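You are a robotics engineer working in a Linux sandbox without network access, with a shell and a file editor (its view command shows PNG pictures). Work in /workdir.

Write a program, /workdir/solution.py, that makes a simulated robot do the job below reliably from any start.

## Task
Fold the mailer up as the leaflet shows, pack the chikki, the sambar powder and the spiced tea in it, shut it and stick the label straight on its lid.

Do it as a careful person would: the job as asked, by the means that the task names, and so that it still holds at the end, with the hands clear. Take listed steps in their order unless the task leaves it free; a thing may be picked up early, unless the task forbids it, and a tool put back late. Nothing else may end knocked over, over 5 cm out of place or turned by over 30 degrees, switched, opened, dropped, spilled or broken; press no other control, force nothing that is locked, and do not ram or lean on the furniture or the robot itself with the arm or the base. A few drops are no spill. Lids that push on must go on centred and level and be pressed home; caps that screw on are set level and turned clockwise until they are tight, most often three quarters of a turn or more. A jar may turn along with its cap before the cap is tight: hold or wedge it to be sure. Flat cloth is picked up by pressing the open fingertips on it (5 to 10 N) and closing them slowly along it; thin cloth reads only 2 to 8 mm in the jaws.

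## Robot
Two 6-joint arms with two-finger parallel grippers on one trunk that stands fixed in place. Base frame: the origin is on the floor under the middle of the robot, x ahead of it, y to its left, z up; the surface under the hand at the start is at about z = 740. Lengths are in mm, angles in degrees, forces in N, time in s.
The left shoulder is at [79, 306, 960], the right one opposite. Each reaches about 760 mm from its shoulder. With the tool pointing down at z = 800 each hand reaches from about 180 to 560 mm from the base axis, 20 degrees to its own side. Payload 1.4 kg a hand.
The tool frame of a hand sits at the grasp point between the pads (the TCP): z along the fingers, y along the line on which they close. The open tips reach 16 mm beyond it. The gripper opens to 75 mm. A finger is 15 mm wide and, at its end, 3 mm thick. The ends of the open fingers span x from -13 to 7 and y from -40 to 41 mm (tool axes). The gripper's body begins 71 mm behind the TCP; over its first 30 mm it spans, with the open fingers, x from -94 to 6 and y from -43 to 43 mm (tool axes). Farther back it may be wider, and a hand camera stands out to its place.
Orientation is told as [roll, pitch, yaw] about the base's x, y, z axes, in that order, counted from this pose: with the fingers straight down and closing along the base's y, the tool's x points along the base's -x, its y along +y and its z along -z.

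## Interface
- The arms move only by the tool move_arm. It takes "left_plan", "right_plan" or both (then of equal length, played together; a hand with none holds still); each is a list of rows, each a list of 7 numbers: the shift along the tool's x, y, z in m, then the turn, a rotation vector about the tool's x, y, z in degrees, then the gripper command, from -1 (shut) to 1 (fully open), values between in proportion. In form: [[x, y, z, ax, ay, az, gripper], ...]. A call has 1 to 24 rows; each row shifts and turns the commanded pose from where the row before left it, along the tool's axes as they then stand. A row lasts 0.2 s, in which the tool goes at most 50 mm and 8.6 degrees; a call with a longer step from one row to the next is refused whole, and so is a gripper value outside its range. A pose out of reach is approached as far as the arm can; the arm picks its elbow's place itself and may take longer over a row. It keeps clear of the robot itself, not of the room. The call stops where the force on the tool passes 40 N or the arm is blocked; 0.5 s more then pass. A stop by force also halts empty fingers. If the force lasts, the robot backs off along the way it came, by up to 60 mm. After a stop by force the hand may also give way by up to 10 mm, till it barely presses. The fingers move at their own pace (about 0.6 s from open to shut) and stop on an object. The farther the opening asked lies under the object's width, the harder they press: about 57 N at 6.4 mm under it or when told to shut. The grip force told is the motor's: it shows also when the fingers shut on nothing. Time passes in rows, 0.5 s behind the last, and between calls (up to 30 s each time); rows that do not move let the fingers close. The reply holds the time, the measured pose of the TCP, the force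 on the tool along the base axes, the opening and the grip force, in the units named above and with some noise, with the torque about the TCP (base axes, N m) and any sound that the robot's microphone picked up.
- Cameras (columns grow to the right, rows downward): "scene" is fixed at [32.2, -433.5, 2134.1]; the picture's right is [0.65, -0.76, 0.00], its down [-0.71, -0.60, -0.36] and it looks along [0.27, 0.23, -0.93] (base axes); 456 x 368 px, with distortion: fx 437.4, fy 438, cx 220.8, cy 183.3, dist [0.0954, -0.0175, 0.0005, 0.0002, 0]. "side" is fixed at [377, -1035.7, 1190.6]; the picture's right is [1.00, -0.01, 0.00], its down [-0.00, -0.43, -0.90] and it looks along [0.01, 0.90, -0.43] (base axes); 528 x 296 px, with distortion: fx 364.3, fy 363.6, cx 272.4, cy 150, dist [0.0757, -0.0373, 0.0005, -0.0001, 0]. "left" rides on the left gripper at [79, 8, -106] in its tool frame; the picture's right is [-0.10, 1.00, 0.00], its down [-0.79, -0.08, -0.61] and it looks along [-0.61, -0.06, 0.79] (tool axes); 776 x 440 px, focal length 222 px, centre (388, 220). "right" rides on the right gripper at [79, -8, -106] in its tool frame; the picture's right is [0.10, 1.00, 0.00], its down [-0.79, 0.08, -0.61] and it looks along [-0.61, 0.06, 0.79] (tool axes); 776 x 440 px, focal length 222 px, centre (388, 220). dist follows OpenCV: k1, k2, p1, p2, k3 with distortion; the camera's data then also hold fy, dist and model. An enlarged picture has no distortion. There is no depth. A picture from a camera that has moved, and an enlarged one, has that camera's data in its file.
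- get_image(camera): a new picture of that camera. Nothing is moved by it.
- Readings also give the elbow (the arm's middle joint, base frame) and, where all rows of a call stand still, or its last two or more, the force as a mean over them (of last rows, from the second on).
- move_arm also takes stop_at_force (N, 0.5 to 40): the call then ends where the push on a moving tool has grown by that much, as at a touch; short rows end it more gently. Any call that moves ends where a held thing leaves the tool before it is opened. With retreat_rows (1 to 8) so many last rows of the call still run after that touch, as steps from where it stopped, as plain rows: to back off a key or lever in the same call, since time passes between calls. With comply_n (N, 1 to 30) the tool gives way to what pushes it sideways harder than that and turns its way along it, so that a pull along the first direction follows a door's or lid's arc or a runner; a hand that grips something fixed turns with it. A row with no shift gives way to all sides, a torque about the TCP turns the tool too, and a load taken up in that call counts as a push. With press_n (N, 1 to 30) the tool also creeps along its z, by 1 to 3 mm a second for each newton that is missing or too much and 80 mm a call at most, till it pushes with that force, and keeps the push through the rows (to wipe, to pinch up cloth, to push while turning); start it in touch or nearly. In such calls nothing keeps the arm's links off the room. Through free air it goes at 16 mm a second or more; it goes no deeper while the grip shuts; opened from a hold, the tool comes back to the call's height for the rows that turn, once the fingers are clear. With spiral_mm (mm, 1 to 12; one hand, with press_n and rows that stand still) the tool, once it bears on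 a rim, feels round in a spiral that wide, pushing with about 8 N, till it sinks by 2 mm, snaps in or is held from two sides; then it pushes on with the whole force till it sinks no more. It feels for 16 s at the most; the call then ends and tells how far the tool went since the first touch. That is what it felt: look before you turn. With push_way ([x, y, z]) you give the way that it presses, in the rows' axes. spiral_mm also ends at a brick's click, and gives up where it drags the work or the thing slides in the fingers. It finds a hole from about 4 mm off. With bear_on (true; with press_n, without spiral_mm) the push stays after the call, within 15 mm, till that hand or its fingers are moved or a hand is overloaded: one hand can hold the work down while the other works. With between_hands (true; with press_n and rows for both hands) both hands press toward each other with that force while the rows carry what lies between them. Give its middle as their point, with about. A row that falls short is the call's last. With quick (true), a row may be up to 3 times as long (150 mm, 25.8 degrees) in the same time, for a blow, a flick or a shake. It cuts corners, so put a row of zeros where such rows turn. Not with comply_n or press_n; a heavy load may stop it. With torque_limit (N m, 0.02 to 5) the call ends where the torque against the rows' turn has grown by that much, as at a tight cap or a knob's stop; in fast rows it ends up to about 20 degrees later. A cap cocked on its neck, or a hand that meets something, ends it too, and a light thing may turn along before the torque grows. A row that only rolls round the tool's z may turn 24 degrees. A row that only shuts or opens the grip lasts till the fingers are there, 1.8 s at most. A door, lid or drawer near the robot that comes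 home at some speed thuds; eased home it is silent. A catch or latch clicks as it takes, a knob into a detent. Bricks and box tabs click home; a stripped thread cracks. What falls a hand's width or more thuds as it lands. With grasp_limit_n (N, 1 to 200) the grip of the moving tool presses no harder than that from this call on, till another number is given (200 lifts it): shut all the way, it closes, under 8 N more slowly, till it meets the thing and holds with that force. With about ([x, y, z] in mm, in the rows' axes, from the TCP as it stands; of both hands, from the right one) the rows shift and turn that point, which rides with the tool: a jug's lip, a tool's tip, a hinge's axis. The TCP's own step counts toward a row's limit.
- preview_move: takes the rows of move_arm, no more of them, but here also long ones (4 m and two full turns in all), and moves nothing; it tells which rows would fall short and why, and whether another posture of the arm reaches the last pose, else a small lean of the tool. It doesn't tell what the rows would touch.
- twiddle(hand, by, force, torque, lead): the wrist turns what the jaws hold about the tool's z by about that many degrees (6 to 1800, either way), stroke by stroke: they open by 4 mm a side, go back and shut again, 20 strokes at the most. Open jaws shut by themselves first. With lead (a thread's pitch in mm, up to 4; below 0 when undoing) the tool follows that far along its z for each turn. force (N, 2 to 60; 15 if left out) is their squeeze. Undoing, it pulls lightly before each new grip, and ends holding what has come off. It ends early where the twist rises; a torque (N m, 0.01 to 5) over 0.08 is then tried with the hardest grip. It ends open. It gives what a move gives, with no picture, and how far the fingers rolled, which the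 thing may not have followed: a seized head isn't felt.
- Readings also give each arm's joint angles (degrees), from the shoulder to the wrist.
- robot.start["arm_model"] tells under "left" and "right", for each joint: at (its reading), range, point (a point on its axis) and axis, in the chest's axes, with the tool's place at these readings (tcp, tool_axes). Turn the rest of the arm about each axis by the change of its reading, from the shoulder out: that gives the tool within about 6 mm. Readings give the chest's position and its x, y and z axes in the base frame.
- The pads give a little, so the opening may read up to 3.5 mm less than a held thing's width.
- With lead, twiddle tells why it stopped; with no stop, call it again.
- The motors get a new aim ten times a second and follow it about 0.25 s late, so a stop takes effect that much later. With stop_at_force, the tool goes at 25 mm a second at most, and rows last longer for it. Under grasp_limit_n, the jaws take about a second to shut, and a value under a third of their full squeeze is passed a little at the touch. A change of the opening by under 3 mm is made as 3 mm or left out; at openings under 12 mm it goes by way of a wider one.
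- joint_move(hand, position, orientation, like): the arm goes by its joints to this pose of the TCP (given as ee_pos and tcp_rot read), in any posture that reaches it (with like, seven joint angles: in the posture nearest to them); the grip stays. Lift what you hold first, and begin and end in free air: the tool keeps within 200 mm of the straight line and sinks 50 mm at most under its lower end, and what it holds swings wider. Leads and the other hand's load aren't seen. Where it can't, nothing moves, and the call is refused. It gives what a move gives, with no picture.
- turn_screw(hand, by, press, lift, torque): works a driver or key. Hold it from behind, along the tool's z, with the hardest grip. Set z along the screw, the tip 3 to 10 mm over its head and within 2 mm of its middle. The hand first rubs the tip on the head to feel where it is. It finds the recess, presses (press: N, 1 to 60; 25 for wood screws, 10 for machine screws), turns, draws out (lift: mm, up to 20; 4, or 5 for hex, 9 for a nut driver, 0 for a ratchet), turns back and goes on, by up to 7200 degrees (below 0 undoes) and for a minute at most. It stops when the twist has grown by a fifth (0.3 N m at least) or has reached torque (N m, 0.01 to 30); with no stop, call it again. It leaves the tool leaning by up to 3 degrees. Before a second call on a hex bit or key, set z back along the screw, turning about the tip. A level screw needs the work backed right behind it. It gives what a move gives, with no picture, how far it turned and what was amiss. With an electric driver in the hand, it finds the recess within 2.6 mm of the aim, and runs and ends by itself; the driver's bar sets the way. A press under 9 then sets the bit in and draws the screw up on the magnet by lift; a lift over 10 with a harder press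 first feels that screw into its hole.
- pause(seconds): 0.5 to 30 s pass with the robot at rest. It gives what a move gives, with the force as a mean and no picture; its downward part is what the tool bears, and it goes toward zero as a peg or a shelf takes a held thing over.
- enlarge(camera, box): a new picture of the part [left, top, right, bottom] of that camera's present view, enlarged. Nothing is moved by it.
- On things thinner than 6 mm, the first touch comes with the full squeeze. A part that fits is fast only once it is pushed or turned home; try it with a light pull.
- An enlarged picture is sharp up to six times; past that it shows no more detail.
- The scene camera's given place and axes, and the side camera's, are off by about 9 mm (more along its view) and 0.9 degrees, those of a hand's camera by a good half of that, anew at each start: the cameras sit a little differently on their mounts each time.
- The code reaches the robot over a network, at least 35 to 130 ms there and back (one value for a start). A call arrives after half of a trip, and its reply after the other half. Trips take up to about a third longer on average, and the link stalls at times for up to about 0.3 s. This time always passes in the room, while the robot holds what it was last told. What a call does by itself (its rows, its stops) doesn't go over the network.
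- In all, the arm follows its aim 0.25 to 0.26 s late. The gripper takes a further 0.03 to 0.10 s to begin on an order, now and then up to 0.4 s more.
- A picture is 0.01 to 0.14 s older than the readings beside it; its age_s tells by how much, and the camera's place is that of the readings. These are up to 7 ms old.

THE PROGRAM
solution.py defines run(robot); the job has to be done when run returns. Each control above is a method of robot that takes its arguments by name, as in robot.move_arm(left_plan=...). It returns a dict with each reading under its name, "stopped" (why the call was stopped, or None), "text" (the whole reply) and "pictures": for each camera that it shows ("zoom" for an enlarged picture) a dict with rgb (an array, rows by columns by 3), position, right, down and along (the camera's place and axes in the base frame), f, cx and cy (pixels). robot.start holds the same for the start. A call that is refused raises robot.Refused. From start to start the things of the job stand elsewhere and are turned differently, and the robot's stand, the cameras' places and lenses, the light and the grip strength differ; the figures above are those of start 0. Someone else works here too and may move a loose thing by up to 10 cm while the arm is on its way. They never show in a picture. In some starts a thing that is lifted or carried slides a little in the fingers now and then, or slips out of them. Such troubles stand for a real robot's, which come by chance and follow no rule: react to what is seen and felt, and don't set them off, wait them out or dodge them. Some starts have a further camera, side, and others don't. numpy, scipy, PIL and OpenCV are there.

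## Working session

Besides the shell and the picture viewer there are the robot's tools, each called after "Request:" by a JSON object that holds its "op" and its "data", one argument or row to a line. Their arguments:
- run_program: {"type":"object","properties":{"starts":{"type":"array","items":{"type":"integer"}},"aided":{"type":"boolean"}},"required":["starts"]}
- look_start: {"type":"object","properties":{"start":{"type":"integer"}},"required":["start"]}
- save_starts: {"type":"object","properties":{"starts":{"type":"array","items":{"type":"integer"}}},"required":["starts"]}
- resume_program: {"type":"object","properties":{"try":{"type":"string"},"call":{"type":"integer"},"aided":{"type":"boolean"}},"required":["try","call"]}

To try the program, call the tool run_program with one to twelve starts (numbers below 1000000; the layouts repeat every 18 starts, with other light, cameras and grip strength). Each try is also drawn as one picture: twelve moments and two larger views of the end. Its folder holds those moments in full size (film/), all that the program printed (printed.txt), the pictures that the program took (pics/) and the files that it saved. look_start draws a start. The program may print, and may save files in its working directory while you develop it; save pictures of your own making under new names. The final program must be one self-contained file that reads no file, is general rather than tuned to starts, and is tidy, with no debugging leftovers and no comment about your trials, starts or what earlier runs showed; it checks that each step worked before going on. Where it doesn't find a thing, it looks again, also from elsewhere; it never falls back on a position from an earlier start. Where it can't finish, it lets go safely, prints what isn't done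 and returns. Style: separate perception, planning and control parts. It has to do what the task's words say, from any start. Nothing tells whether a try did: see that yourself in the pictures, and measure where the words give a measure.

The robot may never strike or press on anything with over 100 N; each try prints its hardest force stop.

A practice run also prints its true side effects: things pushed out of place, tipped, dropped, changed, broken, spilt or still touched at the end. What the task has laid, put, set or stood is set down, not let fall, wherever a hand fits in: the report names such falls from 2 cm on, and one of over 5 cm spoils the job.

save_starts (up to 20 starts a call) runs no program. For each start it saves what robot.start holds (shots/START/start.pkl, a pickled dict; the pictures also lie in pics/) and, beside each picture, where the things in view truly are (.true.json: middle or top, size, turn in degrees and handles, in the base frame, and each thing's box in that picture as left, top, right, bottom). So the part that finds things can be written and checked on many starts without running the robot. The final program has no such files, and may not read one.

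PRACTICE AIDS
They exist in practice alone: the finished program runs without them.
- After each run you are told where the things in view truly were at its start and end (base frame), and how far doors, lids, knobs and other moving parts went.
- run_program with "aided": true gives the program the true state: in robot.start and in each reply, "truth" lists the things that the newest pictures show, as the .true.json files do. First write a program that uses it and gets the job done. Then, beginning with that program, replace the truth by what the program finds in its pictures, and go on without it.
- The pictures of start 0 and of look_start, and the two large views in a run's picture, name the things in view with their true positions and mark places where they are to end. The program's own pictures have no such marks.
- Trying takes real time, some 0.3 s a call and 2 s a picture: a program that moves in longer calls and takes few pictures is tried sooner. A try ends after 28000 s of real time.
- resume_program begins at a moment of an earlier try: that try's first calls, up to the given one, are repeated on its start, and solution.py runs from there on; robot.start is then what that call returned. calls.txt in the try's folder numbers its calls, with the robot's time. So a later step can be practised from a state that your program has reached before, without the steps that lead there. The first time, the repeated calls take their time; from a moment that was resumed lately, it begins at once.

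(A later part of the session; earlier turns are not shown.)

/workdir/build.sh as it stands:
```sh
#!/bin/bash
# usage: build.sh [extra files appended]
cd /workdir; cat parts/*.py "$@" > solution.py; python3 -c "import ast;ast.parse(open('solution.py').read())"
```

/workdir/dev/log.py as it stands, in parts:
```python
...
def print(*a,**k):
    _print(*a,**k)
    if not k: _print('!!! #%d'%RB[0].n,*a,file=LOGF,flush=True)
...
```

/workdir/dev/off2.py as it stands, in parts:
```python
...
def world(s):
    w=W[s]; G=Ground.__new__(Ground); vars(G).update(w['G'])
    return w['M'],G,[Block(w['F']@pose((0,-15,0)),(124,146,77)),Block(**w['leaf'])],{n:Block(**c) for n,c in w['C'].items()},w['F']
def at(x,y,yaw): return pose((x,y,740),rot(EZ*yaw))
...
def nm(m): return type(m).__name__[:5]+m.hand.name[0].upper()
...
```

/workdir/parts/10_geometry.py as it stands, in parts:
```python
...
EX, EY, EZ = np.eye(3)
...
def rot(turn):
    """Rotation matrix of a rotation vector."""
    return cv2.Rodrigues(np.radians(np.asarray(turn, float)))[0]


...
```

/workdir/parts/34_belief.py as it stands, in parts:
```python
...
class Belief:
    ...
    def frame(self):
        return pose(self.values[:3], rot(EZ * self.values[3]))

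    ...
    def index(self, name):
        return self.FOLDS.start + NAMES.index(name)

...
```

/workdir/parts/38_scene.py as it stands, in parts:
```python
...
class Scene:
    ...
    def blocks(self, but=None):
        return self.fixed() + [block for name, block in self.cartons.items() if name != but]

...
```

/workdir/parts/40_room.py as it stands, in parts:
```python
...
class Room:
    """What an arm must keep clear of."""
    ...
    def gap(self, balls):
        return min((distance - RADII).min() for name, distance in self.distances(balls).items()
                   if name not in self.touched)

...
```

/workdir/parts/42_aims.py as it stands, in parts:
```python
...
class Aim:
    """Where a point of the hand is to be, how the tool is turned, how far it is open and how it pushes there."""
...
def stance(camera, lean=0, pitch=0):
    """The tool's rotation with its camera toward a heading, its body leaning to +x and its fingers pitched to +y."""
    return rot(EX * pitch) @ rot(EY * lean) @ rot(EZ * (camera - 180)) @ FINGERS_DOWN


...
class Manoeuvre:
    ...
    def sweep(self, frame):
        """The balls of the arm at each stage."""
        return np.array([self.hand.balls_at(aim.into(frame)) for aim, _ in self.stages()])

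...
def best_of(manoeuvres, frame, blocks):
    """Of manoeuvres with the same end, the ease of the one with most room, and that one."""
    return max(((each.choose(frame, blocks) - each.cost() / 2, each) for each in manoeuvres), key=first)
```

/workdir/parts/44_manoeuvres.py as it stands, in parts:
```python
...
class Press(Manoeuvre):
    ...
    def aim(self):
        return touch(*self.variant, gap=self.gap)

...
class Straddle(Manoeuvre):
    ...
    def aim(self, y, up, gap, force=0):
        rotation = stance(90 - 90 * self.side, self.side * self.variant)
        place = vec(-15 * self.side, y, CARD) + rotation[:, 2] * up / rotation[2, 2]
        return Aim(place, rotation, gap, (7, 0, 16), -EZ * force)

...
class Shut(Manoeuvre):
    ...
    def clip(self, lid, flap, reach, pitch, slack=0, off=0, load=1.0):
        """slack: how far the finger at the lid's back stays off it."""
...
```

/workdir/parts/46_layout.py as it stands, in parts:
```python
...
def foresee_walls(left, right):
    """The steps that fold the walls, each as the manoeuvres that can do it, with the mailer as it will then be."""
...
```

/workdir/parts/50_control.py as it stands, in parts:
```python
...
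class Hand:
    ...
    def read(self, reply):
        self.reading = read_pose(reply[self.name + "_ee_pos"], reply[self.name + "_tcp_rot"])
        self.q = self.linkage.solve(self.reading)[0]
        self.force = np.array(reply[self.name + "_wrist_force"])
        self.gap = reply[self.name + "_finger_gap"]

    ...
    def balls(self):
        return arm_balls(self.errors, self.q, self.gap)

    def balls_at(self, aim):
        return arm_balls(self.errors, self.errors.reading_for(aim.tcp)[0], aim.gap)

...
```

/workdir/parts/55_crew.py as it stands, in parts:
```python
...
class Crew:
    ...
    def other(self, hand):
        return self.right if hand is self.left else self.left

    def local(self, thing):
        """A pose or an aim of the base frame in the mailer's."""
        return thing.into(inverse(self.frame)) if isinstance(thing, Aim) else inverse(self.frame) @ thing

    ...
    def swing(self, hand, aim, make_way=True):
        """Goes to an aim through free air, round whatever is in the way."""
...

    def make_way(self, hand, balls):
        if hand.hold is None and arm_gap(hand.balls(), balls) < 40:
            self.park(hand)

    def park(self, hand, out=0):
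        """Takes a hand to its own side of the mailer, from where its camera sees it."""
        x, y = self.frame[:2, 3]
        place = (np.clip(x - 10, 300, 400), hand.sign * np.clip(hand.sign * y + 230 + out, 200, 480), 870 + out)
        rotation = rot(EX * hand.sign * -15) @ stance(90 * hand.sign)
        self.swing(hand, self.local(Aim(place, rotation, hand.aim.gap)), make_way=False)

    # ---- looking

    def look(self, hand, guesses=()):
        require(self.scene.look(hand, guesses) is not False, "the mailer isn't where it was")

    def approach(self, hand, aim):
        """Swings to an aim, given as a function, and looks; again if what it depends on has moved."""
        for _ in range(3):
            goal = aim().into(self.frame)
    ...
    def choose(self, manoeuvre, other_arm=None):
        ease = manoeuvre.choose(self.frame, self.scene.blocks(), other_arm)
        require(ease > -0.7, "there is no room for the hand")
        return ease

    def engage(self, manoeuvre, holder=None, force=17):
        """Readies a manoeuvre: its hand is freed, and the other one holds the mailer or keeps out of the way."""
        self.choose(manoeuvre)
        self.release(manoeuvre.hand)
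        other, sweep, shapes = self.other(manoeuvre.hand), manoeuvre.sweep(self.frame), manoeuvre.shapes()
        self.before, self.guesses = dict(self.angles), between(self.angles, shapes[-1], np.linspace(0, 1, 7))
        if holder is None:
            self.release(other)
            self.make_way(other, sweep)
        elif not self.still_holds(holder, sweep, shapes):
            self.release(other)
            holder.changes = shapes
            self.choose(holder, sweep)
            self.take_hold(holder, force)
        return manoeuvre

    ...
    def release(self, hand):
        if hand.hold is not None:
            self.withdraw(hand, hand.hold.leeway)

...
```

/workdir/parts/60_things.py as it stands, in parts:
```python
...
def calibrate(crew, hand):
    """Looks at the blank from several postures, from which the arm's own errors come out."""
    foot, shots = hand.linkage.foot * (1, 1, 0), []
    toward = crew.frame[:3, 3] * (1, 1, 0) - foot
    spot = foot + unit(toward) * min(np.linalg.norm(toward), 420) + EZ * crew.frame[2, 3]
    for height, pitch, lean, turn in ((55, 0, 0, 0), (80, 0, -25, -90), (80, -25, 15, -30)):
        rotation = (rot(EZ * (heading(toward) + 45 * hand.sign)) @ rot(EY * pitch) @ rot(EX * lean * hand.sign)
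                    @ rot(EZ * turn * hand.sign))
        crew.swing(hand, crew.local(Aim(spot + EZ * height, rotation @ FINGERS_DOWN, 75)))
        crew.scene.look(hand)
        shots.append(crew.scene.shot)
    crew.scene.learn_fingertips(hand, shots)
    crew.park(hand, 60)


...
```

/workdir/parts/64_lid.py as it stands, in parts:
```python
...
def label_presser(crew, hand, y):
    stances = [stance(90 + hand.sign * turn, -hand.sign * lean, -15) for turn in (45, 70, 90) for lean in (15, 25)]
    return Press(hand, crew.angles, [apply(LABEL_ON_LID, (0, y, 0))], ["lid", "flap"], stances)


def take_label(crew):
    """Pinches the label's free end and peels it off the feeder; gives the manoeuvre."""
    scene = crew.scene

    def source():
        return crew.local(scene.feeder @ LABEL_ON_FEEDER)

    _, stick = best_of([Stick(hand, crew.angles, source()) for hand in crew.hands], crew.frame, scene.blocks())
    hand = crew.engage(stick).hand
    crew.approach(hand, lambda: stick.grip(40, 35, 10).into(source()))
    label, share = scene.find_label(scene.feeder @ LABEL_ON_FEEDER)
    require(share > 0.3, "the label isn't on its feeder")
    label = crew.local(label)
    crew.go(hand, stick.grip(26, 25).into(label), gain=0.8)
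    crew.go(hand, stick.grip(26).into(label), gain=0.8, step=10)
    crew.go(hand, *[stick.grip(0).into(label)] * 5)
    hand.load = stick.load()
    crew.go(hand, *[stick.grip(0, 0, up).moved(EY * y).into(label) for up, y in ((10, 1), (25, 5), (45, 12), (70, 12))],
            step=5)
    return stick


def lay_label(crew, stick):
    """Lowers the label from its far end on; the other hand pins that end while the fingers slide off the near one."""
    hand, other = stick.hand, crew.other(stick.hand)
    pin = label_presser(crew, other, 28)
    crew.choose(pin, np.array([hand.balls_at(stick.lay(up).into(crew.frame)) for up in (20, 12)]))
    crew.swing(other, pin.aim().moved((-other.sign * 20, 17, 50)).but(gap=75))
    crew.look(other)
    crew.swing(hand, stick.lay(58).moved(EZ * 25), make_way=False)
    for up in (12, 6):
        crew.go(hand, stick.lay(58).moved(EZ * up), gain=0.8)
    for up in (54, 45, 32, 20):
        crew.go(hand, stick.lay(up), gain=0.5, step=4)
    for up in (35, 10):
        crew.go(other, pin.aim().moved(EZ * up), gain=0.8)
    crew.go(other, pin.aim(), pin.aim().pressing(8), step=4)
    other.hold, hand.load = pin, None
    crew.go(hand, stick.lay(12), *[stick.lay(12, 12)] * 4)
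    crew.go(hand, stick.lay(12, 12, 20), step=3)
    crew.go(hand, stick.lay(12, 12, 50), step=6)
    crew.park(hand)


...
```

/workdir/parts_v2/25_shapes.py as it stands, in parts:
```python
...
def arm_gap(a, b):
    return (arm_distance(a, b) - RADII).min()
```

```bash
cd /workdir && grep -v "^     #" viz/dry6/log.txt | cut -c1-200 | grep -v "\->\|grip\|park" | grep "things\|choose.* 0\.[0-5]\|choose.*-0\|Stick\|label\|carry" | head -40; grep -h "choose.*R 0\.[0-4]\|choose.*L 0\.[0-4]\|choose.* -0\.\|carry . 0\|carry . -" viz/dry[0-57-9]*/log.txt | awk '{print $2,$3}' | sort | uniq -c
```

```text
   things sambar(273 364 -89)  chikki(268 -293 96)  spiced(571 -147 70)  feeder (461 -292 -80)  edge (150 0 0) leaflet (709 228 4)
   carry L 1.30 (0,0,0,25,(-241 -206 152)) 1.8J6 1.8J6 4.0table 3.0J4
   carry R 1.30 (0,0,0,25,(505 309 98)) 2.1J3 2.4J3 2.1t0 3.0J4
   choose Lever R 0.54 -1 0.5robot 1.5J4
   choose PushOver R 0.17 (20,10) 0.2robot 1.8robot 3.2front
   choose Straddle R -0.27 22 1.3other arm -0.3fe+
   choose EarFold R -0.33 (25,1) 0.0J6 -0.3J6 2.3fe+ 1.3w+ -0.2w+ -0.3flap -0.0lid 0.9J4
   choose EarFold R -0.15 (45,1) 0.6t0 -0.2w+ 1.4w+ 2.0robot 0.7robot 0.7robot 0.9front 0.1J6
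   choose EarFold L 0.54 (10,-1) 0.7J6 0.5J6 2.2front 1.4w- 1.0w- 0.9w- 1.3lid 1.1front
   choose EarFold L -0.14 (55,-1) 1.7w- -0.0w- 1.5i- 0.9J3 0.3robot 0.4robot 0.7front -0.1front
   choose Scoop R 0.05 20 0.2t0 0.1t0 0.3robot 0.7robot 1.1i+ 1.1i+
   choose Press L 0.59 ([-10. -15.   3.],t36>-158,c-136) 0.6front 0.6front 0.6front
   choose WallGrip R -0.12 (15,-25) 0.2other arm -0.1robot
   choose Roll L 0.38 15 0.9robot 1.5robot 1.4robot 1.1robot 0.8robot 0.6robot 0.5robot 0.4robot 0.4robot 0.4robot
   carry L 0.82 (-30,0,0,25,(-54 2 90)) 2.7robot 2.7robot 0.9robot 1.4front
   carry R 0.82 (-30,0,0,25,(57 2 90)) 1.6t0 2.4t0 0.9robot 1.4front
   carry R 0.40 (-20,0,0,25,(3 2 90)) 0.4t0 0.7reach 0.8lid 1.6front
   choose Press R 0.49 ([15.  0. 25.],t36>-23,c45) 0.5front 0.5front 0.5front
== #417 t872 cpu56 stick_label
== #417 t872 cpu56 take_label
   choose Stick L 0.77 (-45,45,1) 
    label 1.00 (422 -299 -80) 
!!! #421 sticking the label on: the arms would meet
== #424 t891 cpu59 stick_label
== #424 t891 cpu59 take_label
   choose Stick L 0.77 (-45,45,1) 
    label 1.00 (422 -299 -80) 
!!! #428 sticking the label on: the arms would meet
!!! #431 Failed: sticking the label on. Not done: stick the label straight on the lid.
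     21 EarFold L
     14 EarFold R
      1 L 0.66
      1 Lever R
      1 LiftBack L
      7 Press R
      1 R -0.30
      1 R 0.65
     11 Straddle R
      1 WallGrip R
```

```bash
cd /workdir && python3 - <<'EOF'
def sub(path, old, new, count=1):
    s=open(path).read()
    assert old in s, (path, old)
    open(path,'w').write(s.replace(old,new,count))
p='/workdir/parts/55_crew.py'
s=open(p).read()
a=s.index('    def make_way(self, hand, balls):'); b=s.index('    # ---- looking')
s=s[:a]+'''    def make_way(self, hand, balls):
        if hand.hold is None and arm_gap(hand.balls(), balls) < 40:
            self.park(hand, balls)

    def park(self, hand, balls=None):
        """Takes a hand to its own side of the mailer, from where its camera sees it, and clear of some balls."""
        x, y = self.frame[:2, 3]
        room = Room(self.frame, self.angles, self.scene.blocks(), self.other(hand).balls() if balls is None else balls)
        aims = [Aim((np.clip(x - 10, 320, 400), hand.sign * (np.clip(hand.sign * y + 230, 200, 400) + out), 875 + up),
                    rot(EX * hand.sign * -15) @ stance(90 * hand.sign), hand.aim.gap)
                for out, up in ((0, 0), (60, 30), (130, 50), (220, 60), (300, 60))]
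        self.swing(hand, self.local(max(aims, key=lambda aim: min(room.gap(hand.balls_at(aim)), 45))), make_way=False)

'''+s[b:]
s=s.replace('''    def engage(self, manoeuvre, holder=None, force=17):''','''    def engage(self, manoeuvre, holder=None, force=17, other_arm=None):''')
s=s.replace('''        self.choose(manoeuvre)
        self.release(manoeuvre.hand)''','''        self.choose(manoeuvre, other_arm)
        self.release(manoeuvre.hand)''')
open(p,'w').write(s)
sub('/workdir/parts/60_things.py','crew.park(hand, 60)','crew.park(hand)')
p='/workdir/parts/64_lid.py'
sub(p,'''    hand = crew.engage(stick).hand
''','''    hand, pin = stick.hand, label_presser(crew, crew.other(stick.hand), 28)
    crew.choose(pin)
    crew.engage(stick, other_arm=pin.sweep(crew.frame))
''')
EOF
cat > viz/g6.py <<'EOF'
exec(open('/workdir/dev/off2.py').read())
M,G,fx,C,F=world(6); steps=foresee_walls(L,R)
for x in (330,365,400):
  for y in (40,80,120):
    for yaw in (-100,-90,-75):
        e=[best_of(s,at(x,y,yaw),fx) for s in steps]; print(x,y,yaw,'%.2f'%sum(max(1-a,0)**2 for a,_ in e),*['%s %.1f'%(nm(m),a) for a,m in e if a<0.6])
EOF
python3 viz/g6.py; ./build.sh dev/log.py
```

```text
330 40 -100 7.58 LiftBR -0.4 EarFoL -0.0 ScoopR 0.0 EarFoR -0.4 EarFoR -0.2
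330 40 -90 5.65 LiftBL 0.5 EarFoL -0.0 ScoopR -0.6 EarFoR 0.5 EarFoR -0.2
330 40 -75 8.59 LiftBL 0.1 LeverR 0.4 ScoopL 0.3 RollL 0.5 EarFoL 0.1 EarFoL -0.3 ScoopR -0.5 EarFoR -0.3
330 80 -100 9.20 LiftBR -0.1 EarFoL -0.0 ScoopR 0.0 EarFoR -1.2 EarFoR -0.0
330 80 -90 5.49 LeverR 0.5 EarFoL -0.0 ScoopR -0.3 EarFoR 0.0 EarFoR -0.2
330 80 -75 8.11 LiftBL -0.1 LeverR -0.4 ScoopL 0.5 RollL 0.5 EarFoL -0.2 ScoopR -0.3 EarFoR -0.1
330 120 -100 13.84 LeverR 0.3 EarFoL -0.0 ScoopR -0.5 LeverR 0.2 EarFoR -1.8 EarFoR -0.1
330 120 -90 8.51 LeverR -0.7 EarFoL -0.0 ScoopR 0.4 LeverR 0.2 EarFoR -0.5 EarFoR -0.0
330 120 -75 11.73 LiftBL -0.1 LeverR -1.5 RollL 0.5 EarFoL -0.1 ScoopR 0.4 LeverR 0.4 EarFoR -0.2
365 40 -100 6.65 LiftBR -0.1 EarFoL -0.0 ScoopR -0.1 EarFoR -0.2 EarFoR -0.2
365 40 -90 5.91 LiftBR 0.4 LeverR 0.3 EarFoL -0.0 ScoopR -0.5 EarFoR -0.3
365 40 -75 9.74 LeverR -0.4 EarFoL 0.4 EarFoL -0.2 ScoopR -1.0 EarFoR -0.3
365 80 -100 8.36 LeverR 0.3 EarFoL -0.0 ScoopR -0.0 LeverR 0.5 EarFoR -0.9 EarFoR -0.3
365 80 -90 7.25 LeverR -0.5 EarFoL -0.0 ScoopR -0.4 LeverR 0.6 EarFoR 0.4 EarFoR -0.2
365 80 -75 7.46 LiftBL 0.5 LeverR -0.8 EarFoL -0.2 ScoopR -0.1 EarFoR -0.2
365 120 -100 16.91 LeverR -1.1 EarFoL -0.0 ScoopR -0.1 LeverR -0.4 EarFoR -1.5 EarFoR -0.5
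365 120 -90 13.16 LeverR -1.5 EarFoL -0.0 ScoopR 0.1 LeverR -0.4 EarFoR -0.3 EarFoR -0.1
365 120 -75 11.72 LiftBL 0.5 LeverR -1.1 EarFoL -0.0 ScoopR 0.2 LeverR -0.6 EarFoR -0.5
400 40 -100 7.68 LiftBR 0.1 LeverR 0.0 EarFoL -0.0 ScoopR -0.4 LeverR 0.6 EarFoR -0.1 EarFoR -0.2
400 40 -90 8.64 LiftBR 0.0 LeverR -0.7 EarFoL -0.0 ScoopR -0.5 EarFoR -0.2
400 40 -75 11.03 LeverR -0.4 EarFoL 0.5 EarFoL -0.2 ScoopR -1.4 EarFoR -0.3
400 80 -100 14.76 LeverR -1.3 EarFoL -0.0 ScoopR -0.7 LeverR -0.1 EarFoR -0.7 EarFoR -0.0
400 80 -90 13.94 LeverR -1.7 EarFoL -0.0 ScoopR -0.4 LeverR -0.1 EarFoR 0.5 EarFoR -0.4
400 80 -75 11.70 LeverR -1.1 EarFoL -0.1 ScoopR -1.0 LeverR -0.0 EarFoR -0.1
400 120 -100 26.97 LeverR -1.7 EarFoL -0.0 ScoopR -1.3 LeverR -1.3 EarFoR -1.4 EarFoR -0.5
400 120 -90 23.48 LeverR -2.1 EarFoL -0.0 ScoopR -0.1 LeverR -1.7 EarFoR -0.2 EarFoR -0.6
400 120 -75 24.28 LiftBL 0.3 LeverR -2.2 EarFoL -0.0 ScoopR -0.1 LeverR -1.2 EarFoR -1.5
```

Request:
{"op": "run_program", "data": {
  "starts": [0,1,2,3,4,6,9,12,13,14,15,16],
  "aided": true
}}

```text
start 0: the program ran to its end; ended at 8 s after 8 calls; force stops 0; side effects: none; picture: runs/082_start0/film.png
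truly, at the start (base frame, mm): mailer middle [430.0, -55.0, 741.0], turned -78.0 degrees; chikki middle [466.0, -539.0, 749.0], turned -163.0 degrees; mailer inside top [434.0, -55.0, 743.0], turned -78.0 degrees; sambar powder middle [387.0, 283.0, 751.0], turned -107.0 degrees; spiced tea middle [400.0, -350.0, 751.0], turned -130.0 degrees; label middle [577.0, -318.0, 815.0], turned -78.0 degrees; mailer right front ear middle [368.0, -193.0, 741.0], turned to -0.0 degrees (shut 90.0, open 0.0); mailer right inner wall middle [472.0, -250.0, 741.0], turned to 0.0 degrees (shut 90.0, open 0.0); mailer right wall top middle [465.0, -217.0, 741.0], turned to 0.0 degrees (shut 90.0, open 0.0); mailer right outer wall middle [457.0, -182.0, 741.0], turned to -0.0 degrees (shut 90.0, open 0.0); mailer front wall middle [341.0, -75.0, 741.0], turned to 0.0 degrees (shut 90.0, open 0.0); mailer left inner wall middle [387.0, 139.0, 741.0], turned to 0.0 degrees (shut 90.0, open 0.0); mailer right back ear middle [543.0, -155.0, 741.0], turned to 0.0 degrees (shut 90.0, open 0.0); mailer left wall top middle [395.0, 106.0, 741.0], turned to 0.0 degrees (shut 90.0, open 0.0); label feeder middle [614.0, -310.0, 777.0], turned -78.0 degrees; mailer left outer wall middle [402.0, 72.0, 741.0], turned to -0.0 degrees (shut 90.0, open 0.0)
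truly, at the end (base frame, mm): mailer middle [430.0, -55.0, 741.0], turned -78.0 degrees; chikki middle [466.0, -539.0, 749.0], turned -163.0 degrees; mailer inside top [434.0, -55.0, 743.0], turned -78.0 degrees; sambar powder middle [387.0, 283.0, 751.0], turned -107.0 degrees; spiced tea middle [400.0, -350.0, 751.0], turned -130.0 degrees; label middle [577.0, -318.0, 815.0], turned -78.0 degrees; mailer right front ear middle [368.0, -193.0, 741.0], turned to -0.0 degrees (shut 90.0, open 0.0); mailer right inner wall middle [472.0, -250.0, 741.0], turned to 0.0 degrees (shut 90.0, open 0.0); mailer right wall top middle [465.0, -217.0, 741.0], turned to 0.0 degrees (shut 90.0, open 0.0); mailer right outer wall middle [457.0, -182.0, 741.0], turned to -0.0 degrees (shut 90.0, open 0.0); mailer left inner wall middle [387.0, 139.0, 741.0], turned to 0.0 degrees (shut 90.0, open 0.0); mailer left wall top middle [395.0, 106.0, 741.0], turned to 0.0 degrees (shut 90.0, open 0.0); label feeder middle [614.0, -310.0, 777.0], turned -78.0 degrees; mailer front wall middle [341.0, -75.0, 741.0], turned to 0.0 degrees (shut 90.0, open 0.0); mailer right back ear middle [543.0, -155.0, 741.0], turned to 0.0 degrees (shut 90.0, open 0.0); mailer left outer wall middle [402.0, 72.0, 741.0], turned to -0.0 degrees (shut 90.0, open 0.0)
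truly, parts that move: mailer right front ear turns from 90 (shut) to 0 (open) degrees: -0 at the start, -0 to -0 on the way, -0 at the end; mailer right inner wall turns from 90 (shut) to 0 (open) degrees: 0 at the start, 0 to 0 on the way, 0 at the end; mailer right wall top turns from 90 (shut) to 0 (open) degrees: 0 at the start, 0 to 0 on the way, 0 at the end; mailer right outer wall turns from 90 (shut) to 0 (open) degrees: -0 at the start, -0 to -0 on the way, -0 at the end; mailer front wall turns from 90 (shut) to 0 (open) degrees: 0 at the start, 0 to 0 on the way, 0 at the end; mailer left inner wall turns from 90 (shut) to 0 (open) degrees: 0 at the start, 0 to 0 on the way, 0 at the end; mailer right back ear turns from 90 (shut) to 0 (open) degrees: 0 at the start, 0 to 0 on the way, 0 at the end; mailer left wall top turns from 90 (shut) to 0 (open) degrees: 0 at the start, 0 to 0 on the way, 0 at the end

start 1: the program ran to its end; ended at 8 s after 8 calls; force stops 0; side effects: none; picture: runs/082_start1/film.png
truly, at the start (base frame, mm): mailer middle [424.0, -67.0, 741.0], turned -70.0 degrees; chikki middle [374.0, -493.0, 749.0], turned -108.0 degrees; mailer inside top [428.0, -66.0, 743.0], turned -70.0 degrees; sambar powder middle [593.0, 218.0, 751.0], turned 149.0 degrees; spiced tea middle [491.0, -373.0, 751.0], turned -46.0 degrees; label middle [601.0, -313.0, 815.0], turned -73.0 degrees; mailer right front ear middle [382.0, -212.0, 741.0], turned to -0.0 degrees (shut 90.0, open 0.0); mailer left front ear middle [299.0, 16.0, 741.0], turned to -0.0 degrees (shut 90.0, open 0.0); mailer left outer wall middle [380.0, 55.0, 741.0], turned to -0.0 degrees (shut 90.0, open 0.0); mailer left wall top middle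 [368.0, 88.0, 741.0], turned to 0.0 degrees (shut 90.0, open 0.0); mailer left inner wall middle [356.0, 120.0, 741.0], turned to 0.0 degrees (shut 90.0, open 0.0); mailer front wall middle [339.0, -98.0, 741.0], turned to 0.0 degrees (shut 90.0, open 0.0); mailer right outer wall middle [468.0, -190.0, 741.0], turned to -0.0 degrees (shut 90.0, open 0.0); mailer right wall top middle [480.0, -222.0, 741.0], turned to 0.0 degrees (shut 90.0, open 0.0); mailer right inner wall middle [492.0, -255.0, 741.0], turned to 0.0 degrees (shut 90.0, open 0.0); mailer left back ear middle [466.0, 77.0, 741.0], turned to 0.0 degrees (shut 90.0, open 0.0)
truly, at the end (base frame, mm): mailer middle [424.0, -67.0, 741.0], turned -70.0 degrees; chikki middle [374.0, -493.0, 749.0], turned -108.0 degrees; mailer inside top [428.0, -66.0, 743.0], turned -70.0 degrees; sambar powder middle [593.0, 218.0, 751.0], turned 149.0 degrees; spiced tea middle [491.0, -373.0, 751.0], turned -46.0 degrees; label middle [601.0, -313.0, 815.0], turned -73.0 degrees; mailer right front ear middle [382.0, -212.0, 741.0], turned to -0.0 degrees (shut 90.0, open 0.0); mailer right inner wall middle [492.0, -255.0, 741.0], turned to 0.0 degrees (shut 90.0, open 0.0); mailer right wall top middle [480.0, -222.0, 741.0], turned to 0.0 degrees (shut 90.0, open 0.0); mailer right outer wall middle [468.0, -190.0, 741.0], turned to -0.0 degrees (shut 90.0, open 0.0); mailer left inner wall middle [356.0, 120.0, 741.0], turned to 0.0 degrees (shut 90.0, open 0.0); mailer front wall middle [339.0, -98.0, 741.0], turned to 0.0 degrees (shut 90.0, open 0.0); mailer left wall top middle [368.0, 88.0, 741.0], turned to 0.0 degrees (shut 90.0, open 0.0); mailer right back ear middle [549.0, -151.0, 741.0], turned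 to 0.0 degrees (shut 90.0, open 0.0); mailer left outer wall middle [380.0, 55.0, 741.0], turned to -0.0 degrees (shut 90.0, open 0.0); mailer left back ear middle [466.0, 77.0, 741.0], turned to 0.0 degrees (shut 90.0, open 0.0)
truly, parts that move: mailer right front ear turns from 90 (shut) to 0 (open) degrees: -0 at the start, -0 to -0 on the way, -0 at the end; mailer left front ear turns from 90 (shut) to 0 (open) degrees: -0 at the start, -0 to -0 on the way, -0 at the end; mailer left outer wall turns from 90 (shut) to 0 (open) degrees: -0 at the start, -0 to -0 on the way, -0 at the end; mailer left wall top turns from 90 (shut) to 0 (open) degrees: 0 at the start, 0 to 0 on the way, 0 at the end; mailer left inner wall turns from 90 (shut) to 0 (open) degrees: 0 at the start, 0 to 0 on the way, 0 at the end; mailer front wall turns from 90 (shut) to 0 (open) degrees: 0 at the start, 0 to 0 on the way, 0 at the end; mailer right outer wall turns from 90 (shut) to 0 (open) degrees: -0 at the start, -0 to -0 on the way, -0 at the end; mailer right wall top turns from 90 (shut) to 0 (open) degrees: 0 at the start, 0 to 0 on the way, 0 at the end

start 2: the program ran to its end; ended at 8 s after 8 calls; force stops 0; side effects: none; picture: runs/082_start2/film.png
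truly, at the start (base frame, mm): mailer middle [270.0, 41.0, 741.0], turned -51.0 degrees; chikki middle [422.0, -293.0, 749.0], turned -40.0 degrees; mailer inside top [273.0, 43.0, 743.0], turned -51.0 degrees; sambar powder middle [458.0, 418.0, 751.0], turned -103.0 degrees; spiced tea middle [253.0, -197.0, 751.0], turned -26.0 degrees; label middle [540.0, -245.0, 815.0], turned -72.0 degrees; mailer back wall middle [340.0, 98.0, 741.0], turned to -0.0 degrees (shut 90.0, open 0.0); mailer right inner wall middle [395.0, -114.0, 741.0], turned to 0.0 degrees (shut 90.0, open 0.0); mailer right wall top middle [373.0, -87.0, 741.0], turned to 0.0 degrees (shut 90.0, open 0.0); mailer lid middle [409.0, 154.0, 741.0], turned to -0.0 degrees (shut 90.0, open 0.0); mailer right front ear middle [277.0, -110.0, 741.0], turned to -0.0 degrees (shut 90.0, open 0.0); mailer right outer wall middle [352.0, -60.0, 741.0], turned to -0.0 degrees (shut 90.0, open 0.0); mailer right back ear middle [415.0, 3.0, 741.0], turned to 0.0 degrees (shut 90.0, open 0.0); mailer left back ear middle [263.0, 191.0, 741.0], turned to 0.0 degrees (shut 90.0, open 0.0); mailer right lid wing middle [479.0, 68.0, 741.0], turned to 0.0 degrees (shut 90.0, open 0.0); mailer left lid wing middle [341.0, 240.0, 741.0], turned to 0.0 degrees (shut 90.0, open 0.0)
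truly, at the end (base frame, mm): mailer middle [270.0, 41.0, 741.0], turned -51.0 degrees; chikki middle [422.0, -293.0, 749.0], turned -40.0 degrees; mailer inside top [273.0, 43.0, 743.0], turned -51.0 degrees; sambar powder middle [458.0, 418.0, 751.0], turned -103.0 degrees; spiced tea middle [253.0, -197.0, 751.0], turned -26.0 degrees; label middle [540.0, -245.0, 815.0], turned -72.0 degrees; mailer left lid wing middle [341.0, 240.0, 741.0], turned to 0.0 degrees (shut 90.0, open 0.0); mailer tuck flap middle [476.0, 207.0, 741.0], turned to -0.0 degrees (shut 90.0, open 0.0); mailer left back ear middle [263.0, 191.0, 741.0], turned to 0.0 degrees (shut 90.0, open 0.0); mailer lid middle [409.0, 154.0, 741.0], turned to -0.0 degrees (shut 90.0, open 0.0); mailer right inner wall middle [395.0, -114.0, 741.0], turned to 0.0 degrees (shut 90.0, open 0.0); label feeder middle [576.0, -233.0, 777.0], turned -72.0 degrees; mailer back wall middle [340.0, 98.0, 741.0], turned to -0.0 degrees (shut 90.0, open 0.0); mailer right front ear middle [277.0, -110.0, 741.0], turned to -0.0 degrees (shut 90.0, open 0.0); mailer right wall top middle [373.0, -87.0, 741.0], turned to 0.0 degrees (shut 90.0, open 0.0); mailer left outer wall middle [188.0, 142.0, 741.0], turned to -0.0 degrees (shut 90.0, open 0.0)
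truly, parts that move: mailer back wall turns from 90 (shut) to 0 (open) degrees: -0 at the start, -0 to -0 on the way, -0 at the end; mailer right inner wall turns from 90 (shut) to 0 (open) degrees: 0 at the start, 0 to 0 on the way, 0 at the end; mailer right wall top turns from 90 (shut) to 0 (open) degrees: 0 at the start, 0 to 0 on the way, 0 at the end; mailer lid turns from 90 (shut) to 0 (open) degrees: -0 at the start, -0 to -0 on the way, -0 at the end; mailer right front ear turns from 90 (shut) to 0 (open) degrees: -0 at the start, -0 to -0 on the way, -0 at the end; mailer right outer wall turns from 90 (shut) to 0 (open) degrees: -0 at the start, -0 to -0 on the way, -0 at the end; mailer right back ear turns from 90 (shut) to 0 (open) degrees: 0 at the start, 0 to 0 on the way, 0 at the end; mailer left back ear turns from 90 (shut) to 0 (open) degrees: 0 at the start, 0 to 0 on the way, 0 at the end

start 3: the program ran to its end; ended at 7 s after 8 calls; force stops 0; side effects: none; picture: runs/082_start3/film.png
truly, at the start (base frame, mm): mailer middle [389.0, -1.0, 741.0], turned -39.0 degrees; chikki middle [419.0, -432.0, 749.0], turned -17.0 degrees; mailer inside top [391.0, 2.0, 743.0], turned -39.0 degrees; sambar powder middle [328.0, 332.0, 751.0], turned 81.0 degrees; spiced tea middle [372.0, -272.0, 751.0], turned -99.0 degrees; label middle [561.0, -347.0, 815.0], turned -82.0 degrees; mailer left outer wall middle [288.0, 81.0, 741.0], turned to -0.0 degrees (shut 90.0, open 0.0); mailer left front ear middle [239.0, 7.0, 741.0], turned to -0.0 degrees (shut 90.0, open 0.0); mailer left wall top middle [261.0, 103.0, 741.0], turned to -0.0 degrees (shut 90.0, open 0.0); mailer left inner wall middle [235.0, 125.0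, 741.0], turned to -0.0 degrees (shut 90.0, open 0.0); mailer right front ear middle [426.0, -147.0, 741.0], turned to -0.0 degrees (shut 90.0, open 0.0); mailer left back ear middle [352.0, 145.0, 741.0], turned to 0.0 degrees (shut 90.0, open 0.0); mailer front wall middle [332.0, -71.0, 741.0], turned to 0.0 degrees (shut 90.0, open 0.0); mailer back wall middle [446.0, 69.0, 741.0], turned to -0.0 degrees (shut 90.0, open 0.0); mailer right outer wall middle [490.0, -83.0, 741.0], turned to -0.0 degrees (shut 90.0, open 0.0); mailer left lid wing middle [417.0, 208.0, 741.0], turned to 0.0 degrees (shut 90.0, open 0.0)
truly, at the end (base frame, mm): mailer middle [389.0, -1.0, 741.0], turned -39.0 degrees; chikki middle [419.0, -432.0, 749.0], turned -17.0 degrees; mailer inside top [391.0, 2.0, 743.0], turned -39.0 degrees; sambar powder middle [328.0, 332.0, 751.0], turned 81.0 degrees; spiced tea middle [372.0, -272.0, 751.0], turned -99.0 degrees; label middle [561.0, -347.0, 815.0], turned -82.0 degrees; mailer left lid wing middle [417.0, 208.0, 741.0], turned to 0.0 degrees (shut 90.0, open 0.0); mailer left back ear middle [352.0, 145.0, 741.0], turned to 0.0 degrees (shut 90.0, open 0.0); mailer right front ear middle [426.0, -147.0, 741.0], turned to -0.0 degrees (shut 90.0, open 0.0); mailer left inner wall middle [235.0, 125.0, 741.0], turned to -0.0 degrees (shut 90.0, open 0.0); mailer left wall top middle [261.0, 103.0, 741.0], turned to -0.0 degrees (shut 90.0, open 0.0); label feeder middle [598.0, -342.0, 777.0], turned -82.0 degrees; mailer left outer wall middle [288.0, 81.0, 741.0], turned to -0.0 degrees (shut 90.0, open 0.0); mailer lid middle [502.0, 138.0, 741.0], turned to -0.0 degrees (shut 90.0, open 0.0); mailer front wall middle [332.0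, -71.0, 741.0], turned to 0.0 degrees (shut 90.0, open 0.0); mailer tuck flap middle [556.0, 204.0, 741.0], turned to -0.0 degrees (shut 90.0, open 0.0)
truly, parts that move: mailer left outer wall turns from 90 (shut) to 0 (open) degrees: -0 at the start, -0 to -0 on the way, -0 at the end; mailer left front ear turns from 90 (shut) to 0 (open) degrees: -0 at the start, -0 to -0 on the way, -0 at the end; mailer left wall top turns from 90 (shut) to 0 (open) degrees: -0 at the start, -0 to -0 on the way, -0 at the end; mailer left inner wall turns from 90 (shut) to 0 (open) degrees: -0 at the start, -0 to -0 on the way, -0 at the end; mailer right front ear turns from 90 (shut) to 0 (open) degrees: -0 at the start, -0 to -0 on the way, -0 at the end; mailer left back ear turns from 90 (shut) to 0 (open) degrees: 0 at the start, 0 to 0 on the way, 0 at the end; mailer front wall turns from 90 (shut) to 0 (open) degrees: 0 at the start, 0 to 0 on the way, 0 at the end; mailer back wall turns from 90 (shut) to 0 (open) degrees: -0 at the start, -0 to -0 on the way, -0 at the end

start 4: the program ran to its end; ended at 7 s after 8 calls; force stops 0; side effects: none; picture: runs/082_start4/film.png
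truly, at the start (base frame, mm): mailer middle [424.0, 96.0, 741.0], turned -89.0 degrees; chikki middle [410.0, -355.0, 749.0], turned -132.0 degrees; mailer inside top [428.0, 96.0, 743.0], turned -89.0 degrees; sambar powder middle [544.0, 401.0, 751.0], turned -81.0 degrees; spiced tea middle [351.0, -229.0, 751.0], turned -136.0 degrees; label middle [558.0, -235.0, 815.0], turned -80.0 degrees; mailer front wall middle [334.0, 94.0, 741.0], turned to 0.0 degrees (shut 90.0, open 0.0); mailer right inner wall middle [428.0, -103.0, 741.0], turned to 0.0 degrees (shut 90.0, open 0.0); mailer right front ear middle [338.0, -27.0, 741.0], turned to -0.0 degrees (shut 90.0, open 0.0); mailer left front ear middle [333.0, 215.0, 741.0], turned to -0.0 degrees (shut 90.0, open 0.0); mailer right wall top middle [428.0, -69.0, 741.0], turned to 0.0 degrees (shut 90.0, open 0.0); mailer right outer wall middle [427.0, -34.0, 741.0], turned to -0.0 degrees (shut 90.0, open 0.0); mailer left outer wall middle [422.0, 226.0, 741.0], turned to -0.0 degrees (shut 90.0, open 0.0); mailer back wall middle [515.0, 98.0, 741.0], turned to -0.0 degrees (shut 90.0, open 0.0); mailer left wall top middle [421.0, 260.0, 741.0], turned to 0.0 degrees (shut 90.0, open 0.0); label feeder middle [595.0, -228.0, 777.0], turned -80.0 degrees
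truly, at the end (base frame, mm): mailer middle [424.0, 96.0, 741.0], turned -89.0 degrees; chikki middle [410.0, -355.0, 749.0], turned -132.0 degrees; mailer inside top [428.0, 96.0, 743.0], turned -89.0 degrees; sambar powder middle [544.0, 401.0, 751.0], turned -81.0 degrees; spiced tea middle [351.0, -229.0, 751.0], turned -136.0 degrees; label middle [558.0, -235.0, 815.0], turned -80.0 degrees; mailer left inner wall middle [420.0, 295.0, 741.0], turned to 0.0 degrees (shut 90.0, open 0.0); mailer left wall top middle [421.0, 260.0, 741.0], turned to 0.0 degrees (shut 90.0, open 0.0); mailer left front ear middle [333.0, 215.0, 741.0], turned to -0.0 degrees (shut 90.0, open 0.0); mailer left outer wall middle [422.0, 226.0, 741.0], turned to -0.0 degrees (shut 90.0, open 0.0); mailer left back ear middle [511.0, 219.0, 741.0], turned to 0.0 degrees (shut 90.0, open 0.0); mailer front wall middle [334.0, 94.0, 741.0], turned to 0.0 degrees (shut 90.0, open 0.0); mailer right inner wall middle [428.0, -103.0, 741.0], turned to 0.0 degrees (shut 90.0, open 0.0); label feeder middle [595.0, -228.0, 777.0], turned -80.0 degrees; mailer right wall top middle [428.0, -69.0, 741.0], turned to 0.0 degrees (shut 90.0, open 0.0); mailer back wall middle [515.0, 98.0, 741.0], turned to -0.0 degrees (shut 90.0, open 0.0)
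truly, parts that move: mailer front wall turns from 90 (shut) to 0 (open) degrees: 0 at the start, 0 to 0 on the way, 0 at the end; mailer right inner wall turns from 90 (shut) to 0 (open) degrees: 0 at the start, 0 to 0 on the way, 0 at the end; mailer right front ear turns from 90 (shut) to 0 (open) degrees: -0 at the start, -0 to -0 on the way, -0 at the end; mailer left front ear turns from 90 (shut) to 0 (open) degrees: -0 at the start, -0 to -0 on the way, -0 at the end; mailer right wall top turns from 90 (shut) to 0 (open) degrees: 0 at the start, 0 to 0 on the way, 0 at the end; mailer right outer wall turns from 90 (shut) to 0 (open) degrees: -0 at the start, -0 to -0 on the way, -0 at the end; mailer left outer wall turns from 90 (shut) to 0 (open) degrees: -0 at the start, -0 to -0 on the way, -0 at the end; mailer back wall turns from 90 (shut) to 0 (open) degrees: -0 at the start, -0 to -0 on the way, -0 at the end

start 6: the program ran to its end; ended at 7 s after 8 calls; force stops 0; side effects: none; picture: runs/082_start6/film.png
truly, at the start (base frame, mm): mailer middle [399.0, 138.0, 741.0], turned -125.0 degrees; chikki middle [264.0, -294.0, 749.0], turned 94.0 degrees; mailer inside top [403.0, 136.0, 743.0], turned -125.0 degrees; sambar powder middle [282.0, 369.0, 751.0], turned -91.0 degrees; spiced tea middle [569.0, -153.0, 751.0], turned -112.0 degrees; label middle [417.0, -302.0, 815.0], turned -82.0 degrees; mailer right inner wall middle [285.0, -25.0, 741.0], turned to 0.0 degrees (shut 90.0, open 0.0); mailer right front ear middle [257.0, 90.0, 741.0], turned to -0.0 degrees (shut 90.0, open 0.0); mailer right wall top middle [304.0, 3.0, 741.0], turned to 0.0 degrees (shut 90.0, open 0.0); mailer right outer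 wall middle [324.0, 32.0, 741.0], turned to -0.0 degrees (shut 90.0, open 0.0); mailer right back ear middle [402.0, -12.0, 741.0], turned to 0.0 degrees (shut 90.0, open 0.0); mailer front wall middle [325.0, 190.0, 741.0], turned to 0.0 degrees (shut 90.0, open 0.0); mailer right lid wing middle [483.0, -56.0, 741.0], turned to 0.0 degrees (shut 90.0, open 0.0); label feeder middle [455.0, -297.0, 777.0], turned -82.0 degrees; mailer back wall middle [473.0, 86.0, 741.0], turned to -0.0 degrees (shut 90.0, open 0.0); mailer left front ear middle [396.0, 288.0, 741.0], turned to -0.0 degrees (shut 90.0, open 0.0)
truly, at the end (base frame, mm): mailer middle [399.0, 138.0, 741.0], turned -125.0 degrees; chikki middle [264.0, -294.0, 749.0], turned 94.0 degrees; mailer inside top [403.0, 136.0, 743.0], turned -125.0 degrees; sambar powder middle [282.0, 369.0, 751.0], turned -91.0 degrees; spiced tea middle [569.0, -153.0, 751.0], turned -112.0 degrees; label middle [417.0, -302.0, 815.0], turned -82.0 degrees; label feeder middle [455.0, -297.0, 777.0], turned -82.0 degrees; mailer left front ear middle [396.0, 288.0, 741.0], turned to -0.0 degrees (shut 90.0, open 0.0); mailer front wall middle [325.0, 190.0, 741.0], turned to 0.0 degrees (shut 90.0, open 0.0); mailer left outer wall middle [474.0, 244.0, 741.0], turned to -0.0 degrees (shut 90.0, open 0.0); mailer left wall top middle [494.0, 273.0, 741.0], turned to 0.0 degrees (shut 90.0, open 0.0); mailer left inner wall middle [514.0, 301.0, 741.0], turned to 0.0 degrees (shut 90.0, open 0.0); mailer left back ear middle [542.0, 186.0, 741.0], turned to 0.0 degrees (shut 90.0, open 0.0); mailer right front ear middle [257.0, 90.0, 741.0], turned to -0.0 degrees (shut 90.0, open 0.0); mailer back wall middle [473.0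, 86.0, 741.0], turned to -0.0 degrees (shut 90.0, open 0.0); mailer right outer wall middle [324.0, 32.0, 741.0], turned to -0.0 degrees (shut 90.0, open 0.0)
truly, parts that move: mailer right inner wall turns from 90 (shut) to 0 (open) degrees: 0 at the start, 0 to 0 on the way, 0 at the end; mailer right front ear turns from 90 (shut) to 0 (open) degrees: -0 at the start, -0 to -0 on the way, -0 at the end; mailer right wall top turns from 90 (shut) to 0 (open) degrees: 0 at the start, 0 to 0 on the way, 0 at the end; mailer right outer wall turns from 90 (shut) to 0 (open) degrees: -0 at the start, -0 to -0 on the way, -0 at the end; mailer right back ear turns from 90 (shut) to 0 (open) degrees: 0 at the start, 0 to 0 on the way, 0 at the end; mailer front wall turns from 90 (shut) to 0 (open) degrees: 0 at the start, 0 to 0 on the way, 0 at the end; mailer right lid wing turns from 90 (shut) to 0 (open) degrees: 0 at the start, 0 to 0 on the way, 0 at the end; mailer back wall turns from 90 (shut) to 0 (open) degrees: -0 at the start, -0 to -0 on the way, -0 at the end

start 9: the program ran to its end; ended at 9 s after 8 calls; force stops 0; side effects: none; picture: runs/082_start9/film.png
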